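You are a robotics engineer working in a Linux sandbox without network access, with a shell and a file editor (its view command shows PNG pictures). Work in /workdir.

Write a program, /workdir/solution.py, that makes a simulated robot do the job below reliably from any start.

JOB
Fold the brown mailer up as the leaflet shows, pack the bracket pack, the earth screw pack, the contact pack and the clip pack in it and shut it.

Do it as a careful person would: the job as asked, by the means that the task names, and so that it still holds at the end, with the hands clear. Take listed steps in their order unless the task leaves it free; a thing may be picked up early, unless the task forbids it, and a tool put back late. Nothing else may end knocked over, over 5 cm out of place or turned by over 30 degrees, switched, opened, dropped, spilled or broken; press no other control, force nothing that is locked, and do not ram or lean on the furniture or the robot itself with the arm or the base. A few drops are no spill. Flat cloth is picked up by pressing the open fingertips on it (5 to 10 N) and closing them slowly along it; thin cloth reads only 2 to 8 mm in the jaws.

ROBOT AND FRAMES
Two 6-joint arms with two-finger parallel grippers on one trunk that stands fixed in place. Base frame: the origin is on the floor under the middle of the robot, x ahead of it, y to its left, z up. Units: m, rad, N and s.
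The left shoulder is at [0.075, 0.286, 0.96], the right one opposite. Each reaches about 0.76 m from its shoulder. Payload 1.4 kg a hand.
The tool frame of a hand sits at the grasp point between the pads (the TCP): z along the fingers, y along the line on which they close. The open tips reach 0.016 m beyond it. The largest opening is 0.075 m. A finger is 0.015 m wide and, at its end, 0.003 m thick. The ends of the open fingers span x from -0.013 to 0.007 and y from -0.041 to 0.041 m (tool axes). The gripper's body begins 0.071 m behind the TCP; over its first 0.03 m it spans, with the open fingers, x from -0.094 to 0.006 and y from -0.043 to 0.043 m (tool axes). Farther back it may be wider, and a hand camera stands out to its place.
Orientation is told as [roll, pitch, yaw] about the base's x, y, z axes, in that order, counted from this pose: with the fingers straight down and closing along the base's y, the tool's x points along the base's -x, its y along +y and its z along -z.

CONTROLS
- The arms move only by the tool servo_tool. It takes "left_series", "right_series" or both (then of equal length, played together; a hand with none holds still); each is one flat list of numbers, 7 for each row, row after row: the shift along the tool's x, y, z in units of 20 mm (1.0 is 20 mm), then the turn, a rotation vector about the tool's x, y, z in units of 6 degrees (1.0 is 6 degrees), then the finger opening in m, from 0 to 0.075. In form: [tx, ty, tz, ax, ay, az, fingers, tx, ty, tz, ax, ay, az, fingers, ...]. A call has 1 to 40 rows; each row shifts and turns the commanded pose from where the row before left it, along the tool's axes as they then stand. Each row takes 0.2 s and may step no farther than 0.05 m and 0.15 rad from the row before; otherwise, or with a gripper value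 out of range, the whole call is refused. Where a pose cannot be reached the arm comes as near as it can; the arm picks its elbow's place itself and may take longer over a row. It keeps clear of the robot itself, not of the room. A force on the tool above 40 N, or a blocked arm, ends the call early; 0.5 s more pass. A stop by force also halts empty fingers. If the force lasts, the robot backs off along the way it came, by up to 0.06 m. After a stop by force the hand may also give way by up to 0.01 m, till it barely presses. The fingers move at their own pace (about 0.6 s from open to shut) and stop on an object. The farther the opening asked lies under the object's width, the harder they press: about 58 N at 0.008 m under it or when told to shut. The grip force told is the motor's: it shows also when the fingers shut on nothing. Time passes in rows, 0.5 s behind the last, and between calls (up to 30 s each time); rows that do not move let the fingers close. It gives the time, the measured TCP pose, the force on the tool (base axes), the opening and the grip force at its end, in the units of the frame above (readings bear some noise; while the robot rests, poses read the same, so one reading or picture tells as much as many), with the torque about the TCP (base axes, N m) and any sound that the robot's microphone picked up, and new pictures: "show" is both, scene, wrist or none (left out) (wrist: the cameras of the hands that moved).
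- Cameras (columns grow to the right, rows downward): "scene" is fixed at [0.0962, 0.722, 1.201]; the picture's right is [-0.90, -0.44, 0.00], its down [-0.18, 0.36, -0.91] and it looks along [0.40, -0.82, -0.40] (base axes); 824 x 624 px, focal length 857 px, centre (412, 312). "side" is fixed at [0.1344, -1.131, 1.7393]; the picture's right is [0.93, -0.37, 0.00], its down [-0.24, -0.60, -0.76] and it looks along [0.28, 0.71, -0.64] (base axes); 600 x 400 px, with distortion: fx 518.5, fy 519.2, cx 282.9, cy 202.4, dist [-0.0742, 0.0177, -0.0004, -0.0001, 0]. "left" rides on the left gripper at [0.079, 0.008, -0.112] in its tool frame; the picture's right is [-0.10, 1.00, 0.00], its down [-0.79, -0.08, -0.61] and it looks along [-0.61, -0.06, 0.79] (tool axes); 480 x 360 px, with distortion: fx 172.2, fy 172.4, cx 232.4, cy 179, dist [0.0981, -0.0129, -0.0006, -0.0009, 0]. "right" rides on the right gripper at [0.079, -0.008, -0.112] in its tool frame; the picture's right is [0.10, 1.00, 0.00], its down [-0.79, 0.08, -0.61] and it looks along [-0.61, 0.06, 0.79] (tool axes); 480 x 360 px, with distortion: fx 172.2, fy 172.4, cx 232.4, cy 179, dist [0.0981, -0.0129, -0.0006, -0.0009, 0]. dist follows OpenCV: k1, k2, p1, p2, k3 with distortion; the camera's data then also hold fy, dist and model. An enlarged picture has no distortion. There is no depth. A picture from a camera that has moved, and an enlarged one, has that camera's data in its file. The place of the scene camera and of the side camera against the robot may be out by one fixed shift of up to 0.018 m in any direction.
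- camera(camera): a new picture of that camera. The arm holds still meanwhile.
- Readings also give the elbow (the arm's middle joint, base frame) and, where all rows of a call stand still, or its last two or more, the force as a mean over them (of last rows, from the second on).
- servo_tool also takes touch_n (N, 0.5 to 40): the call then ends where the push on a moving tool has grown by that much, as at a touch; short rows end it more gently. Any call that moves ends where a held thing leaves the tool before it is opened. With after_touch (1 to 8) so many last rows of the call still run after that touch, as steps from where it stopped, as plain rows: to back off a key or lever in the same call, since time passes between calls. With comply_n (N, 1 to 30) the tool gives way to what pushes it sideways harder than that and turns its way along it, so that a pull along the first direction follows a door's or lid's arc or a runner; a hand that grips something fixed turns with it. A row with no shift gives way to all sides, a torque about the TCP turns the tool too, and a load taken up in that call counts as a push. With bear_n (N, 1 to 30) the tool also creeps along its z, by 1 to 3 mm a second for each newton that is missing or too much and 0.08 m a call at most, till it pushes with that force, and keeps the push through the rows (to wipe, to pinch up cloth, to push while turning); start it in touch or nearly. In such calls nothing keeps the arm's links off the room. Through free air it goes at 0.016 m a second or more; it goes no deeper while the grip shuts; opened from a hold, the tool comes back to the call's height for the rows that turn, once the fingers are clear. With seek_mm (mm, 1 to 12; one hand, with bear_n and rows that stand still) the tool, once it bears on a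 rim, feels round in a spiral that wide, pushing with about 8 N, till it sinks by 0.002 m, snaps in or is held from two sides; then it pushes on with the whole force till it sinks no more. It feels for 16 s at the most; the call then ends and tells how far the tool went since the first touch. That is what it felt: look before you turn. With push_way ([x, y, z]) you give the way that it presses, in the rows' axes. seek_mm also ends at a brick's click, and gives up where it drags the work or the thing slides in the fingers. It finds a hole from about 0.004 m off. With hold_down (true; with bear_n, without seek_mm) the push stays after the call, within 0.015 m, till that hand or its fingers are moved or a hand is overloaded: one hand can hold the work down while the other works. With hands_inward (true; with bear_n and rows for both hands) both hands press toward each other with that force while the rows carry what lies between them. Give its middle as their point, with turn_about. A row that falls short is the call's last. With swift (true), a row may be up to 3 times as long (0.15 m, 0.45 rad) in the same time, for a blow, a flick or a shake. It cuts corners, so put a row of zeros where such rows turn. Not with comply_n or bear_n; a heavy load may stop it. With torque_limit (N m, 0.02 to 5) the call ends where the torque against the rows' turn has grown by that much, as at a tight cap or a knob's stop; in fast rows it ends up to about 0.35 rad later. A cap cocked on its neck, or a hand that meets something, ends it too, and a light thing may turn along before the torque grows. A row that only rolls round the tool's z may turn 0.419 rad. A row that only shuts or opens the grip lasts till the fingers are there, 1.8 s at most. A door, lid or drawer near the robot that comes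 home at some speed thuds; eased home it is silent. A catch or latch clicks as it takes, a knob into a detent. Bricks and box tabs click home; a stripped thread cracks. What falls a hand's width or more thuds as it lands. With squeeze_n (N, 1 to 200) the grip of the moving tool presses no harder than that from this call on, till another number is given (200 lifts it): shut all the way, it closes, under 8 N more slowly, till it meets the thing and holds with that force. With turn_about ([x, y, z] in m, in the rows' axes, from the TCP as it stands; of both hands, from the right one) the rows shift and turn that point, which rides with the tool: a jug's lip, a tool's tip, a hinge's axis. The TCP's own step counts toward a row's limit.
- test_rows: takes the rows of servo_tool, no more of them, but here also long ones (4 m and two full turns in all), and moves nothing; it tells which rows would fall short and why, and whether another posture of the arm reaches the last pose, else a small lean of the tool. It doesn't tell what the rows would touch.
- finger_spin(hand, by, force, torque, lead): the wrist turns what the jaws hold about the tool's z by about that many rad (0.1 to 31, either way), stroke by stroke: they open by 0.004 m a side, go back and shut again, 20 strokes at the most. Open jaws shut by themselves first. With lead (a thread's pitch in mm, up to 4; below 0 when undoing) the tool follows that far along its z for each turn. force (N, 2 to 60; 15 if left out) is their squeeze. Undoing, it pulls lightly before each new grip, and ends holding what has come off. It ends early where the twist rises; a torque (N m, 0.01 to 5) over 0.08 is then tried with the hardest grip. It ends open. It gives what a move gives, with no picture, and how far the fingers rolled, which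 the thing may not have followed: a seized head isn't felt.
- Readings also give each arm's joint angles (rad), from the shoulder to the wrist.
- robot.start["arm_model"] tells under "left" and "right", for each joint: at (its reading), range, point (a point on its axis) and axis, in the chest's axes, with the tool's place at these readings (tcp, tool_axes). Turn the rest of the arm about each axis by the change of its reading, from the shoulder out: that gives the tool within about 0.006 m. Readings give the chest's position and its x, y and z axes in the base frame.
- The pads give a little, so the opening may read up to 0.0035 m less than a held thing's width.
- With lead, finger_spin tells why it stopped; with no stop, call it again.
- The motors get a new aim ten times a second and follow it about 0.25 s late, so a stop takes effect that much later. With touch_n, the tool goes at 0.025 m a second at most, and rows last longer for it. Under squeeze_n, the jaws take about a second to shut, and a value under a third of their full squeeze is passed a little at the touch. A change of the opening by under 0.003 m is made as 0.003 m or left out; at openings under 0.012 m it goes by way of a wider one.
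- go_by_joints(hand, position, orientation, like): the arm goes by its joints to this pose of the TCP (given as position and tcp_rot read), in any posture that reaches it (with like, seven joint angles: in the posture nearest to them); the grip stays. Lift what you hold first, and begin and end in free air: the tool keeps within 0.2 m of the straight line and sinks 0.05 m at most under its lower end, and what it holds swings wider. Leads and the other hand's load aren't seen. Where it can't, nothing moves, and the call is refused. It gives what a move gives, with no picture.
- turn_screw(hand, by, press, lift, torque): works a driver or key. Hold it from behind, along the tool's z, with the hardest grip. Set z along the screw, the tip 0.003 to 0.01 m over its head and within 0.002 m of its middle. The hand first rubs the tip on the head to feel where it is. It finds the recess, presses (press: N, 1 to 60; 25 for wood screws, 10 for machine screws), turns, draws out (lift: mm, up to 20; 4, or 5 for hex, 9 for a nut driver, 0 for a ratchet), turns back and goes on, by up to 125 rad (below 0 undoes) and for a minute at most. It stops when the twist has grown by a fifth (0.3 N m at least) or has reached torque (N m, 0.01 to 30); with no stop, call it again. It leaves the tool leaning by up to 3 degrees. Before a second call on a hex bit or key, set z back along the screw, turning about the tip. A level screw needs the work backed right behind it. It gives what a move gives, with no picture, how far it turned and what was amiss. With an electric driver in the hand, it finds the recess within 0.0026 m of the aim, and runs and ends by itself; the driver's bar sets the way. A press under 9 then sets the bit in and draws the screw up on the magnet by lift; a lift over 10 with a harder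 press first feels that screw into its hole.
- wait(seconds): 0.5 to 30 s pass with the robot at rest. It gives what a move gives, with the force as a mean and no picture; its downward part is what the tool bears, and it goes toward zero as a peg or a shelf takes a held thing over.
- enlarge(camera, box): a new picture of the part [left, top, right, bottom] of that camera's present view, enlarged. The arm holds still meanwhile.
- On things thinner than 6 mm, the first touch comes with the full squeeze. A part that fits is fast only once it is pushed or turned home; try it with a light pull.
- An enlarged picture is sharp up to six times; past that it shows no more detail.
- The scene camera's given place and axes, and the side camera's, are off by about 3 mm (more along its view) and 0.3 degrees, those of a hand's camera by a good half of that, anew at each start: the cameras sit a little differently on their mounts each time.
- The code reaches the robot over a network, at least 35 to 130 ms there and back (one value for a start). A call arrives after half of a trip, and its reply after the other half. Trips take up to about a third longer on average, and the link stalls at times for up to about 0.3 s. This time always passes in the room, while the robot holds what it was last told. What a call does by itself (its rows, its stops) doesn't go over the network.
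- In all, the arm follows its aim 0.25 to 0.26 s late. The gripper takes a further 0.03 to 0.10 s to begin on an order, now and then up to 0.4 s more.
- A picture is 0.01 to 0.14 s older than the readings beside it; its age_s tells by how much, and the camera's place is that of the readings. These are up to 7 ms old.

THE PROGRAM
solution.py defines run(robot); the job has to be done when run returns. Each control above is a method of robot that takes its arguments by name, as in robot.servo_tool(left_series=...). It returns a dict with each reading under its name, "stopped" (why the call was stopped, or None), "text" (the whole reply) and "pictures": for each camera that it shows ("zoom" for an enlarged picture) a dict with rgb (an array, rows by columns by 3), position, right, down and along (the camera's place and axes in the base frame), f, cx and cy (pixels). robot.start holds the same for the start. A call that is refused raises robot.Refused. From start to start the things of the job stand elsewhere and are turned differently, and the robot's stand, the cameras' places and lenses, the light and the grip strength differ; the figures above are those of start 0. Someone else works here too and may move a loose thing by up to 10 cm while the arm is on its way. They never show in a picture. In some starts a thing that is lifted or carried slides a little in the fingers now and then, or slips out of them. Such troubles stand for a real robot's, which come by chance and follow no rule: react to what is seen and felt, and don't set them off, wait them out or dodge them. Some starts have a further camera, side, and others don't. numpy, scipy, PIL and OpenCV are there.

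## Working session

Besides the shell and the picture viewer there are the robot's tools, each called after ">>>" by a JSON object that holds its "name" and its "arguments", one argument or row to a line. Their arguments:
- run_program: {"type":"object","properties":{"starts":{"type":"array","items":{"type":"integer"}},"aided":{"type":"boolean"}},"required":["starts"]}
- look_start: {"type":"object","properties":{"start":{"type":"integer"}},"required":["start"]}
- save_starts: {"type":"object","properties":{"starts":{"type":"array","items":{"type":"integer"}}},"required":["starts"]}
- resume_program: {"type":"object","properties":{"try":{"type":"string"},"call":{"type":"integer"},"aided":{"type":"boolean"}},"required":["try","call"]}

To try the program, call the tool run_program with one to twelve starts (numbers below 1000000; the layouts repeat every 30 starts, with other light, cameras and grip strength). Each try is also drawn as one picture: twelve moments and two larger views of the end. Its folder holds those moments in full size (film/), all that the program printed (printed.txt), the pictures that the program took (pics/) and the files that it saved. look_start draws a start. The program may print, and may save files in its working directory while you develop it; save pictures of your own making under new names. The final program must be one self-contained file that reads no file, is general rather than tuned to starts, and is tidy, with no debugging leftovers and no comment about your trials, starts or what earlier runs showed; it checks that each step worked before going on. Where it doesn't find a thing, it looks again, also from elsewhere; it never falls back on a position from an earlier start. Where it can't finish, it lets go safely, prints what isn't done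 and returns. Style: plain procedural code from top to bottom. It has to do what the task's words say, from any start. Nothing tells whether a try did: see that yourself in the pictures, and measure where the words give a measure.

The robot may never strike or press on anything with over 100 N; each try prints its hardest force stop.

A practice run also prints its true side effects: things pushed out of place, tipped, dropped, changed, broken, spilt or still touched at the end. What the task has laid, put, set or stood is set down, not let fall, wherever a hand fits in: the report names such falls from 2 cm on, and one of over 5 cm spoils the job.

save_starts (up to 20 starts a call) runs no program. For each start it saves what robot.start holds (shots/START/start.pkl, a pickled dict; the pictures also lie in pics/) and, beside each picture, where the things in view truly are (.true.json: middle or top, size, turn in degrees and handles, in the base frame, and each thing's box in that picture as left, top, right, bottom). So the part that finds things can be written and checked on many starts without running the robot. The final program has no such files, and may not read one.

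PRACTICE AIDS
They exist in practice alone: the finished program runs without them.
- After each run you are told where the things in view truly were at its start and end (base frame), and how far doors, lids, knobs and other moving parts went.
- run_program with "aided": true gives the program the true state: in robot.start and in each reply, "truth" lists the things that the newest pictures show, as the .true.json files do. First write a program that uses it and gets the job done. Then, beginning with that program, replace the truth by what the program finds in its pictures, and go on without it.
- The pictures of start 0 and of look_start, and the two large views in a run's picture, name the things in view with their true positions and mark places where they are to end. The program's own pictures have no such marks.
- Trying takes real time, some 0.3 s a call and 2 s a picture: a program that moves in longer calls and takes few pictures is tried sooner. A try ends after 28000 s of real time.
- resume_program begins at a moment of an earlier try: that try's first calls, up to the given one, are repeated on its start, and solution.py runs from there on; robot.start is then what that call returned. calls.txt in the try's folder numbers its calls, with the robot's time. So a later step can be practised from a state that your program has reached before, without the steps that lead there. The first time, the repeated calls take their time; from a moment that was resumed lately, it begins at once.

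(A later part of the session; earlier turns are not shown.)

>>> {"name": "resume_program", "arguments": {
  "try": "048_start20",
  "call": 485,
  "aided": true
}}

```text
start 20: the program ran to its end; ended at 916 s after 32 calls; force stops 0; side effects: none; picture: runs/049_start20/film.png
truly, at the start (base frame, m): brown mailer middle [0.391, 0.021, 0.741], turned -93.0 degrees; bracket pack middle [0.426, 0.355, 0.752], turned -137.0 degrees; brown mailer inside top [0.395, 0.021, 0.743], turned -93.0 degrees; earth screw pack middle [0.582, 0.207, 0.749], turned -159.0 degrees; contact pack middle [0.422, -0.367, 0.75], turned -88.0 degrees; clip pack middle [0.504, -0.269, 0.749], turned 121.0 degrees; brown mailer left front ear middle [0.306, 0.153, 0.741], turned to -0.0 degrees (shut 90.0, open 0.0); brown mailer front wall middle [0.298, 0.026, 0.741], turned to 0.0 degrees (shut 90.0, open 0.0); brown mailer left outer wall middle [0.398, 0.156, 0.741], turned to 0.0 degrees (shut 90.0, open 0.0); brown mailer right front ear middle [0.293, -0.101, 0.741], turned to -0.0 degrees (shut 90.0, open 0.0); brown mailer left wall top middle [0.399, 0.191, 0.741], turned to 0.0 degrees (shut 90.0, open 0.0); brown mailer right outer wall middle [0.384, -0.113, 0.741], turned to 0.0 degrees (shut 90.0, open 0.0); brown mailer right wall top middle [0.383, -0.148, 0.741], turned to 0.0 degrees (shut 90.0, open 0.0); brown mailer left inner wall middle [0.401, 0.225, 0.741], turned to 0.0 degrees (shut 90.0, open 0.0); brown mailer right inner wall middle [0.381, -0.182, 0.741], turned to 0.0 degrees (shut 90.0, open 0.0); brown mailer left back ear middle [0.489, 0.144, 0.741], turned to 0.0 degrees (shut 90.0, open 0.0)
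truly, at the end (base frame, m): brown mailer middle [0.408, -0.006, 0.741], turned -92.0 degrees; bracket pack middle [0.44, -0.008, 0.755], turned 86.0 degrees; brown mailer inside top [0.412, -0.007, 0.743], turned -92.0 degrees; earth screw pack middle [0.391, 0.047, 0.752], turned 177.0 degrees; contact pack middle [0.388, -0.01, 0.753], turned -2.0 degrees; clip pack middle [0.387, -0.058, 0.752], turned 178.0 degrees; brown mailer left wall top middle [0.412, 0.094, 0.804], turned to 93.0 degrees (shut 90.0, open 0.0); brown mailer left outer wall middle [0.412, 0.097, 0.773], turned to 89.6 degrees (shut 90.0, open 0.0); brown mailer left lid wing middle [0.412, 0.084, 0.779], turned to 93.8 degrees (shut 90.0, open 0.0); brown mailer left inner wall middle [0.412, 0.09, 0.773], turned to 86.3 degrees (shut 90.0, open 0.0); brown mailer right wall top middle [0.404, -0.107, 0.805], turned to 81.0 degrees (shut 90.0, open 0.0); brown mailer lid middle [0.408, -0.006, 0.802], turned to 91.0 degrees (shut 90.0, open 0.0); brown mailer right outer wall middle [0.404, -0.11, 0.773], turned to 89.6 degrees (shut 90.0, open 0.0); brown mailer right lid wing middle [0.405, -0.097, 0.779], turned to 93.1 degrees (shut 90.0, open 0.0); brown mailer right inner wall middle [0.404, -0.103, 0.775], turned to 98.3 degrees (shut 90.0, open 0.0); brown mailer tuck flap middle [0.349, -0.004, 0.772], turned to 88.6 degrees (shut 90.0, open 0.0)
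truly, parts that move: brown mailer left front ear turns from 90 (shut) to 0 (open) degrees: -0 at the start, -0 to -0 on the way, -0 at the end; brown mailer front wall turns from 90 (shut) to 0 (open) degrees: 0 at the start, 0 to 89.5 on the way, 89.2 at the end; brown mailer left outer wall turns from 90 (shut) to 0 (open) degrees: 0 at the start, 0 to 90.4 on the way, 89.6 at the end; brown mailer right front ear turns from 90 (shut) to 0 (open) degrees: -0 at the start, -0 to -0 on the way, -0 at the end; brown mailer left wall top turns from 90 (shut) to 0 (open) degrees: 0 at the start, 0 to 94 on the way, 93 at the end; brown mailer right outer wall turns from 90 (shut) to 0 (open) degrees: 0 at the start, 0 to 90.3 on the way, 89.6 at the end; brown mailer right wall top turns from 90 (shut) to 0 (open) degrees: 0 at the start, 0 to 81.1 on the way, 81 at the end; brown mailer left inner wall turns from 90 (shut) to 0 (open) degrees: 0 at the start, 0 to 99.8 on the way, 86.3 at the end
pressed l [ -7.  104.8  61.5] e [-2  2 -4] w9.6 li=-12 | 408 -6 0 a-3 t0 
 look#0 r True 0.83 moved [-0.5  0.1 -0.3] fwa=88/90 bwa=89/90 li=-11/-12 tfl=50/? lfea=90/? lbea=89/90 lowa=91/90 lwto=79/89 liwa=100/92 llwi=93/94 rfea=90/? rbea=89/? rowa=90/? rwto=85/81 riwa=95/? rlwi=99/93
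lowered r [-14.   48.3 148.1] e [ 1  2 -2] w75.0 li=36 tfl=56 | 407 -6 0 a-3 t0 
follow 1.9 r [-22.6  48.4 138.4] e [-5  3 -4] w69.2 li=43 tfl=61 | 407 -6 0 a-3 t0 
follow 3.0 r [-23.   50.9 137.6] e [-6  0 -4] w69.3 li=42 tfl=64 | 407 -6 0 a-3 t0 
follow 3.8 r [-22.1  51.7 137.4] e [-5 -1 -4] w69.3 li=42 tfl=65 | 407 -6 0 a-3 t0 
follow 3.1 r [-20.8  51.4 137.6] e [-5  0  3] w61.2 li=42 tfl=77 | 407 -6 0 a-3 t0 
follow 3.0 r [-19.1  51.9 135.1] e [-3 -1  0] w61.4 li=42 tfl=83 | 407 -6 0 a-3 t0 
follow 3.4 r [-21.3  52.2 126.6] e [-6 -1 -1] w53.0 li=46 tfl=97 | 407 -6 0 a-3 t0 
follow 3.6 r [-17.4  52.1 126.1] e [-3 -1 -2] w53.0 li=46 tfl=103 | 407 -6 0 a-3 t0 
follow 3.9 r [-15.6  51.8 122.9] e [-1 -1  1] w47.7 li=48 tfl=114 | 408 -6 0 a-2 t0 
follow 2.5 r [ -8.1  49.4 119.5] e [13  2  7] w45.8 li=41 tfl=128 | 408 -6 0 a-2 t0 
follow 3.6 r [ -8.3  49.1 119.7] e [12  2  7] w45.8 li=40 tfl=128 | 408 -6 0 a-2 t0 
follow 5.9 r [ -8.6  48.9 119.7] e [12  2  7] w45.8 li=40 tfl=128 | 408 -6 0 a-2 t0 
follow 5.2 r [-18.6  49.6 111.7] e [7 1 8] w46.1 li=48 tfl=125 | 408 -6 0 a-2 t0  TIGHT r3:0.56
follow 4.9 r [-20.3  49.3 109.8] e [5 2 7] w46.1 li=49 tfl=124 | 408 -6 0 a-2 t0  TIGHT r3:0.56
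follow 5.0 r [-20.4  49.4 109. ] e [5 1 6] w46.1 li=50 tfl=124 | 408 -6 0 a-2 t0  TIGHT r3:0.56
follow 5.5 r [-30.5  50.6  93.4] e [-1  0 -2] w46.1 li=64 tfl=117 | 408 -6 0 a-2 t0  TIGHT r3:0.49
follow 6.6 r [-33.4  51.   84.5] e [-2  0 -2] w46.1 tfl=116 | 408 -6 0 a-2 t0  TIGHT r3:0.43
in r [-33.4  51.   84.5] e [-2  0 -2] w46.1 tfl=116 | 408 -6 0 a-2 t0 
open r [-36.7  50.1  91.3] e [ 8  1 -2] w67.9 li=68 tfl=103 | 408 -6 0 a-2 t0  TIGHT r3:0.48
down r [-39.4  53.3  74.5] e [10 -2 -3] w67.5 li=91 | 408 -6 0 a-2 t0 
press r [-37.3  52.7  72.7] e [12 -1 -5] w67.3 li=91 | 408 -6 0 a-2 t0 
free r [-39.1 126.7 146.6] e [ 8 -1 -1] w67.6 li=91 tfl=89 | 408 -6 0 a-2 t0 
 look#1 r True 0.87 moved [ 0.6  0.9 -0.3] fwa=88/? bwa=89/? li=87/91 tfl=92/? lfea=90/? lbea=89/90 lowa=90/90 lwto=79/93 liwa=100/86 llwi=93/94 rfea=90/? rbea=89/? rowa=90/90 rwto=85/81 riwa=95/98 rlwi=99/93
end li=91 | 408 -6 0 a-2 t0
MARK shut 517
```

```bash
cd /workdir; wc -l src/*.py dev/*.py
```

```text
  205 src/a_model.py
  215 src/b_see.py
  179 src/c_move.py
  317 src/d_fold.py
   87 src/e_pack.py
  135 src/f_lid.py
  102 dev/dbg.py
    6 dev/e13.py
   14 dev/e14.py
    8 dev/e15.py
   12 dev/e16.py
    8 dev/e17.py
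   12 dev/e18.py
   15 dev/e19.py
   13 dev/e20.py
   17 dev/e21.py
   21 dev/e22.py
   18 dev/e23.py
   19 dev/e24.py
    9 dev/e25.py
   26 dev/e26.py
    9 dev/e27.py
    8 dev/e28.py
   12 dev/e29.py
    8 dev/e30.py
   15 dev/e31.py
   39 dev/geo.py
    2 dev/lib.py
    7 dev/mk.py
    7 dev/mont.py
   43 dev/opt.py
  171 dev/osim.py
 1759 total
```

```bash
cd /workdir; cat src/a_model.py src/b_see.py
```

```text
import cv2
import numpy as np
from scipy.spatial.transform import Rotation

HANDS = ('left', 'right')
SIDE = {'left': 1, 'right': -1}
OTHER = {'left': 'right', 'right': 'left'}
DOWN = np.diag([-1.0, 1.0, -1.0])
TABLE = 0.740
OPEN = 0.075
G = {}
ARM = {}


# ---------------------------------------------------------------- geometry

def expr(v):
    return cv2.Rodrigues(np.asarray(v, float))[0]


def logr(R):
    return Rotation.from_matrix(R).as_rotvec()


def rx(deg):
    return expr([np.radians(deg), 0, 0])


def ry(deg):
    return expr([0, np.radians(deg), 0])


def rz(deg):
    return expr([0, 0, np.radians(deg)])


def square(M):
    u, _, v = np.linalg.svd(np.array(M, float).T)
    return u @ v


# ---------------------------------------------------------------- the mailer
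# Box frame, in mm: origin under the middle of the base, x towards the lid, y to the left.

def rect(x0, x1, y0, y1):
    return [(x0, y0), (x1, y0), (x1, y1), (x0, y1)]


def die_cut():
    """Each panel of the flat blank: parent, point and axis of its crease, outline."""
    tuck = [(244.2, 87), (282, 87), (293, 84), (301, 76), (304, 65)]
    cut = {'base': (None, (0, 0), (0, 0, 1), rect(-61.5, 61.5, -103.2, 103.2)),
           'front wall': ('base', (-61.5, 0), (0, 1, 0), rect(-124.6, -61.5, -100, 100)),
           'back wall': ('base', (61.5, 0), (0, -1, 0), rect(61.5, 124.6, -100, 100)),
           'lid': ('back wall', (124.6, 0), (0, -1, 0), rect(124.6, 244.2, -92.3, 92.3)),
           'tuck flap': ('lid', (244.2, 0), (0, -1, 0), tuck + [(x, -y) for x, y in tuck[::-1]])}
    ear = [(65.5, 100), (122.8, 100), (121, 134), (107.5, 156.8), (69, 156.8), (65.5, 153)]
    wing = [(127, 92.2), (131, 106), (141, 120), (158, 133.5), (180, 146), (220.5, 146), (238.5, 92.2)]
    for h, g in SIDE.items():
        for name, parent, y0, outline in (
                ('front ear', 'front wall', 100, [(-x, y) for x, y in ear]),
                ('back ear', 'back wall', 100, ear),
                ('outer wall', 'base', 103.2, rect(-63.5, 63.5, 103.2, 166.3)),
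                ('wall top', h + ' outer wall', 166.3, rect(-59.5, 59.5, 166.3, 173)),
                ('inner wall', h + ' wall top', 173, [(-59.5, 173), (59.5, 173), (56, 233.5), (-56, 233.5)]),
                ('lid wing', 'lid', 92.2, wing)):
            cut[h + ' ' + name] = (parent, (0, g * y0), (g, 0, 0), [(x, g * y) for x, y in outline])
    return cut


PANELS = die_cut()

# The estimate X (covariance G['cov']): the base's x, y and yaw, the angle of each crease, and for each
# arm its joint offsets, its shift, its camera's mount and the slack left at its latest picture.
BOX = [0, 1, 2]
CREASE = {name: 2 + i for i, name in enumerate(PANELS) if i}
FIRST = {h: 19 + 21 * i for i, h in enumerate(HANDS)}
ARM_SIGMA = np.repeat([0.035, 0.035, 0.012, 0.0012, 0.003, 0.0006, 0.002], 3)
X = np.zeros(61)


def frames(x):
    """For each panel the rotation and shift that take its flat mid-plane (m) to the base frame."""
    out = {'base': (expr([0, 0, x[2]]), np.array([x[0], x[1], TABLE + 0.0015]))}
    for name, i in CREASE.items():
        parent, point, axis, _ = PANELS[name]
        R, t = out[parent]
        Q, c = expr(np.multiply(axis, x[i])), np.array([*point, 0]) / 1000
        out[name] = R @ Q, t + R @ (c - Q @ c)
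    return out


def angle(name):
    return np.degrees(X[CREASE[name]])


def box_axes():
    return expr([0, 0, X[2]])


def to_world(xyz):
    return np.array([X[0], X[1], TABLE]) + box_axes() @ xyz / 1000


def to_box(p):
    return (p - [X[0], X[1], TABLE]) @ box_axes() * 1000


# ---------------------------------------------------------------- the arms

JOINTS = [0, 1, 3, 4, 5, 6]
STIFFNESS = np.array([80, 80, 80, 10, 10, 10.0])
LAG = np.array([8, 27, 16, 24, 21, 15]) * 1e-3
PLAY = np.array([3, 2, 1, 3, 2.5, 3]) * 1e-3


def load_arms(start):
    chest = np.array(start['chest position'])
    for h in HANDS:
        m = start['arm_model'][h]
        axis = np.array(m['axis'])[JOINTS]
        ARM[h] = dict(at=np.array(m['at'])[JOINTS], range=np.array(m['range'])[JOINTS],
                      point=np.array(m['point'])[JOINTS] + chest, tcp=np.array(m['tcp']) + chest,
                      axis=axis / np.linalg.norm(axis, axis=1)[:, None], R=square(m['tool_axes']))


def fk(h, q, more=False):
    """Tool pose at these joint angles; with more, also the Jacobian and the joints' places."""
    a = ARM[h]
    R, t, axes, points = np.eye(3), np.zeros(3), [], []
    for w, c, d in zip(a['axis'], a['point'], q - a['at']):
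        axes.append(R @ w)
        points.append(R @ c + t)
        Q = expr(w * d)
        R, t = R @ Q, t + R @ (c - Q @ c)
    p = R @ a['tcp'] + t
    if not more:
        return p, R @ a['R']
    axes, points = np.array(axes), np.array(points)
    return p, R @ a['R'], np.vstack([np.cross(axes, p - points).T, axes.T]), points


def ik(h, p, R, q, spare=0.0):
    """Joint angles near q for a tool pose, keeping spare rad off the joints' ends, and how far they fall short."""
    low, high = ARM[h]['range'].T + spare * np.array([[1, 1, 5, 1, 1, 1], [-1] * 6])
    q = np.clip(q, low, high)
    for _ in range(60):
        p0, R0, J, _ = fk(h, q, True)
        e = np.r_[p - p0, 0.1 * logr(R @ R0.T)]
        J[3:] *= 0.1
        pull = J.T @ e
        J[:, ((q <= low) & (pull < 0)) | ((q >= high) & (pull > 0))] = 0
        d = np.linalg.solve(J.T @ J + (1e-6 + 0.01 * e @ e) * np.eye(6), J.T @ e)
        q = np.clip(q + d / max(1, np.abs(d).max() / 0.3), low, high)
        if np.abs(d).max() < 2e-5:
            break
    return q, np.linalg.norm(e)


def read(h):
    r = G['last']
    return np.array(r[h + '_position'], float), Rotation.from_euler('xyz', r[h + '_tcp_rot']).as_matrix() @ DOWN


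def motor(h):
    return ik(h, *read(h), np.array(G['last'][h + '_joint angles'])[JOINTS])[0]


def true_pose(h, q, x=X):
    """Where the tool really is at these motor angles."""
    e = x[FIRST[h]:]
    p, R = fk(h, q + e[:6] - PLAY * ARM[h]['way'])
    return p + e[6:9] + e[15:18], expr(e[18:21]) @ R


def motor_for(h, p, R, q):
    e = X[FIRST[h]:]
    slack = e[:6] - PLAY * ARM[h]['way']
    q, short = ik(h, p - e[6:9] - e[15:18], expr(-e[18:21]) @ R, q + slack, 0.07)
    return q - slack, short


def where(h):
    return true_pose(h, motor(h))


def aim(h):
    return true_pose(h, ARM[h]['q'])


def call(name, **args):
    reply = getattr(G['robot'], name)(**args)
    G['last'].update(reply)
    G['clicks'] = G.get('clicks', 0) + sum(line.count('click') for line in reply['text'].splitlines() if 'heard' in line)
    return reply


def begin(robot):
    G.update(robot=robot, last=dict(robot.start))
    load_arms(robot.start)
    X[:] = 0
    G['cov'] = np.diag(np.r_[0.02, 0.02, 0.05, [0.003] * 16, ARM_SIGMA, ARM_SIGMA] ** 2)
    for h, a in ARM.items():
        a.update(cmd=read(h), sure=False, q=motor(h), home=motor(h), way=np.zeros(6), bias=np.zeros(6), lag=LAG, load=np.zeros(6), push=np.zeros(4),
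                 w=min(OPEN, robot.start[h + '_gripper_width']))


# ---------------------------------------------------------------- seeing

FINGER = [[(x, y, z) for x in (-9, 6) for y in (-2, 6) for z in (17,)] + [(x, y, -12) for x in (-30, 7) for y in (-2, 12)],
          [(x, y, -12) for x in (-30, 7) for y in (-2, 12)] + [(x, y, -47) for x in (-60, 8) for y in (-2, 27)],
          [(x, y, -47) for x in (-60, 8) for y in (-2, 27)] + [(x, y, -72) for x in (-96, 8) for y in (-40, 32)]]


def project(view, points):
    """Pixels of points given in the camera's own axes."""
    return points[..., :2] / np.maximum(points[..., 2:], 0.005) * view['f'] + view['centre']


def fill(mask, pixels):
    hull = cv2.convexHull(np.clip(pixels, -4000, 4000).astype(np.float32))
    cv2.fillConvexPoly(mask, np.round(hull * 4).astype(np.int32), 1, shift=2)


def sample(image, pixels):
    flat = pixels.reshape(-1, pixels.shape[-2], 2).astype(np.float32)
    return cv2.remap(image, flat[..., 0], flat[..., 1], cv2.INTER_LINEAR).reshape(pixels.shape[:-1])


def camera_pose(view, x):
    h = view['hand']
    if h is None:
        return view['place']
    p, R = true_pose(h, view['q'], x)
    e = x[FIRST[h]:]
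    return p + R @ (view['mount'][0] + e[9:12]), R @ view['mount'][1] @ expr(e[12:15])


def robot_mask(view):
    """The pixels that the robot's own hands and forearms may cover."""
    mask = np.zeros(view['rgb'].shape[:2], np.uint8)
    c, C = camera_pose(view, X)
    ball = np.array([(x, y, z) for x in (-1, 0, 1) for y in (-1, 0, 1) for z in (-1, 0, 1) if x or y or z])
    ball = ball / np.linalg.norm(ball, axis=1)[:, None]
    for h in HANDS:
        q = motor(h)
        p, R = true_pose(h, q)
        half = 500 * G['last'][h + '_gripper_width']
        parts = [p + np.add(piece, (0, half, 0)) * (1, g, 1) / 1000 @ R.T for piece in FINGER for g in (1, -1)]
        parts.append(p + np.array([(x, y, z) for x in (-96, 10) for y in (-50, 50) for z in (-70, -112)]) / 1000 @ R.T)
        if h != view['hand']:
            joints = fk(h, q, True)[3]
            wrist, lens = p + R @ (-0.044, 0, -0.17), p + R @ (0.086, 0, -0.12)
            for a, b, r in ((wrist, lens, 0.03), (wrist, joints[3], 0.07), (joints[3], joints[2], 0.06), (joints[2], joints[1], 0.06)):
                parts.append(np.vstack([a + r * ball, b + r * ball]))
        for part in parts:
            inside = (part - c) @ C
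            if (inside[:, 2] > 0.005).sum() > 2:
                fill(mask, project(view, inside[inside[:, 2] > 0.005]))
    return cv2.dilate(mask, np.ones((5, 5), np.uint8)) > 0


def make_view(pic, h):
    """A picture without distortion or colour cast, with a map of what is card (+1) and what is not (-1)."""
    f, centre = np.array([pic['f'], pic.get('fy') or pic['f']]), np.array([pic['cx'], pic['cy']]) - 0.5
    rgb = pic['rgb'].astype(np.float32)
    if pic.get('dist') is not None:
        rgb = cv2.undistort(rgb, np.array([[f[0], 0, centre[0]], [0, f[1], centre[1]], [0, 0, 1]]), np.array(pic['dist']))
    some = rgb[::3, ::3].reshape(-1, 3)
    total = some.sum(1) + 1
    warmth = (some[:, 0] - some[:, 2]) / total
    white = (total > np.percentile(total, 55)) & (some.max(1) < 250)
    white &= warmth < np.percentile(warmth[white], 8) + 0.04
    rgb /= np.median(some[white], 0)
    place = np.array(pic['position'], float), square([pic['right'], pic['down'], pic['along']])
    view = dict(rgb=rgb, f=f, centre=centre, hand=h, place=place)
    if h:
        p, R = read(h)
        view.update(q=motor(h), mount=((place[0] - p) @ R, R.T @ place[1]))
    smooth = cv2.GaussianBlur(rgb, (0, 0), 0.8)
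    light = smooth.mean(2)
    warmth = (smooth[..., 0] - smooth[..., 2]) / (light + 0.05)
    card = np.clip((warmth - 0.25) / 0.1, -1, 1)
    view['hidden'] = robot_mask(view)
    card[(light < 0.12) | (warmth > 1.15) | (view['hidden'] & (card < 0.9))] = 0
    view.update(card=card, brown=rgb[..., 0] - rgb[..., 2], light=np.log(light + 0.05))
    return view


def outline_points():
    """Points along the cut edges and creases: panel number, place, tangent and outward normal (m)."""
    rows = []
    for k, (_, _, _, outline) in enumerate(PANELS.values()):
        corners = np.array(outline, float)
        for a, b in zip(corners, np.roll(corners, -1, 0)):
            length = np.linalg.norm(b - a)
            t = (b - a) / length
            n = np.array([t[1], -t[0]])
            n *= np.sign(n @ (a - corners.mean(0)))
            count = int(length / 5) if length > 9 else 0
            rows += [(k, *(a + t * (2 + (length - 4) * (i + 0.5) / count)) / 1000, 0, *t, 0, *n, 0) for i in range(count)]
    rows = np.array(rows)
    return rows[:, 0].astype(int), rows[:, 1:4], rows[:, 4:7], rows[:, 7:]


EDGE_PANEL, EDGE_POINT, EDGE_ALONG, EDGE_OUT = outline_points()
SLABS = [np.array([(x, y, z) for x, y in p[3] for z in (-1.5, 1.5)]) / 1000 for p in PANELS.values()]


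def panels_in(view, x):
    """Rotation and shift of each panel in the camera's axes."""
    c, C = camera_pose(view, x)
    poses = frames(x).values()
    return np.array([C.T @ R for R, _ in poses]), np.array([(t - c) @ C for _, t in poses])


def silhouette(view, x):
    mask = np.zeros(view['card'].shape, np.uint8)
    for slab, R, t in zip(SLABS, *panels_in(view, x)):
        points = slab @ R.T + t
        if points[:, 2].max() > 0.02:
            fill(mask, project(view, points))
    return mask


def edge_pixels(view, x, panel, points):
    R, t = panels_in(view, x)
    inside = np.einsum('nij,nj->ni', R[panel], points) + t[panel]
    return project(view, inside), inside[:, 2]


def find_edges(view, x, reach):
    """Where the mailer's silhouette is seen, within reach pixels of where x puts it."""
    R, t = panels_in(view, x)
    facing = -np.sign((R[:, :, 2] * t).sum(1))
    points = EDGE_POINT + np.outer(facing[EDGE_PANEL], (0, 0, 0.0015))
    uv, depth = edge_pixels(view, x, EDGE_PANEL, points)
    along, out = (edge_pixels(view, x, EDGE_PANEL, points + 0.001 * d)[0] - uv for d in (EDGE_ALONG, EDGE_OUT))
    normal = along[:, ::-1] * (1, -1) / (np.linalg.norm(along, axis=1)[:, None] + 1e-9)
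    normal *= np.sign((normal * out).sum(1))[:, None]
    steps = np.arange(-reach - 4, reach + 4.1, 0.5)
    line = uv[:, None] + steps[:, None] * normal[:, None]
    model = sample(silhouette(view, x).astype(np.float32), uv[:, None] + np.array([-2, 4, 7])[:, None] * normal[:, None])
    expected = (depth > 0.03) & (model[:, 0] > 0.5) & (model[:, 1:].max(1) < 0.5)
    card, brown = sample(view['card'], line), sample(view['brown'], line)
    span = max(6, reach)
    sums = np.cumsum(np.pad(card, ((0, 0), (span + 1, span))), 1)
    n = len(steps)
    split = (2 * sums[:, span:span + n] - sums[:, :n] - sums[:, 2 * span:2 * span + n]) / (2 * span)
    i = np.arange(len(uv))
    j = 8 + (split - 0.1 * (steps / reach) ** 2)[:, 8:-8].argmax(1)
    near = j[:, None] + np.arange(-6, 4)
    drop = brown[i[:, None], near - 2] - brown[i[:, None], near + 2]
    weight = np.maximum(drop - 0.5 * drop.max(1)[:, None], 0) + 1e-9
    offset = (steps[near] * weight).sum(1) / weight.sum(1)
    clear = sample(view['hidden'].astype(np.float32), line)[i[:, None], j[:, None] + np.arange(-2, 8)].max(1) < 0.5
    found = expected & clear & (split[i, j] > 0.6)
    expected &= np.abs(card[:, n // 2 - 8:n // 2 + 9]).mean(1) > 0.6
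    return EDGE_PANEL[found], points[found], normal[found], (uv + offset[:, None] * normal)[found], expected.sum()


def fit(view, x, reaches):
    """Refines x on the silhouette. Gives x, its covariance and the share of the visible outline that it explains."""
    h = view['hand']
    free = list(range(19)) + list(range(FIRST[h], FIRST[h] + 21))
    prior = np.linalg.inv(G['cov'])
    x = x.copy()
    for reach in reaches:
        panel, points, normal, target, expected = find_edges(view, x, reach)
        if len(panel) < 12:
            return x, G['cov'], 0
        miss = ((edge_pixels(view, x, panel, points)[0] - target) * normal).sum(1)
        J = np.zeros((len(miss), len(x)))
        for k in free:
            nudged = x.copy()
            nudged[k] += 1e-5
            J[:, k] = (((edge_pixels(view, nudged, panel, points)[0] - target) * normal).sum(1) - miss) / 1e-5
        step = np.zeros(len(x))
        for scale in (1.0, 0.5, 0.3, 0.3):
            weight = 1 / (1 + ((miss + J @ step) / (scale * reach)) ** 2) ** 2 / (0.4 * reach) ** 2
            H = prior + J.T @ (J * weight[:, None])
            step = np.linalg.solve(H, prior @ (X - x) - J.T @ (weight * miss))
        x += step
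    return x, np.linalg.inv(H), (np.abs(miss + J @ step) < 1.5).sum() / max(expected, len(miss))


def forget(indices, sigma, value=None):
    """Drops what is known of these parts of the estimate."""
    G['cov'][indices, :] = G['cov'][:, indices] = 0
    G['cov'][indices, indices] = np.square(sigma)
    if value is not None:
        X[indices] = value


def disturb(mm, deg):
    G['cov'][BOX, BOX] += np.square([mm / 1000, mm / 1000, np.radians(deg)])


def expect(name, deg, sigma):
    forget([CREASE[name]], np.radians(sigma), np.radians(deg))


def overlap(view, x):
    return float(view['card'][silhouette(view, x) > 0].sum())


def study(view):
    """Updates the estimate from one wrist picture; tells whether the picture fits it."""
    slack = list(range(FIRST[view['hand']] + 15, FIRST[view['hand']] + 21))
    forget(slack, ARM_SIGMA[15:], 0)
    x, cov, share = fit(view, X, (30, 22, 15, 10, 6, 4, 3, 3))
    G['share'] = share
    if share < 0.5:
        return False
    X[:], G['cov'] = x, cov
    return True


def look(h):
    return study(make_view(call('camera', camera=h)['pictures'][h], h))
```

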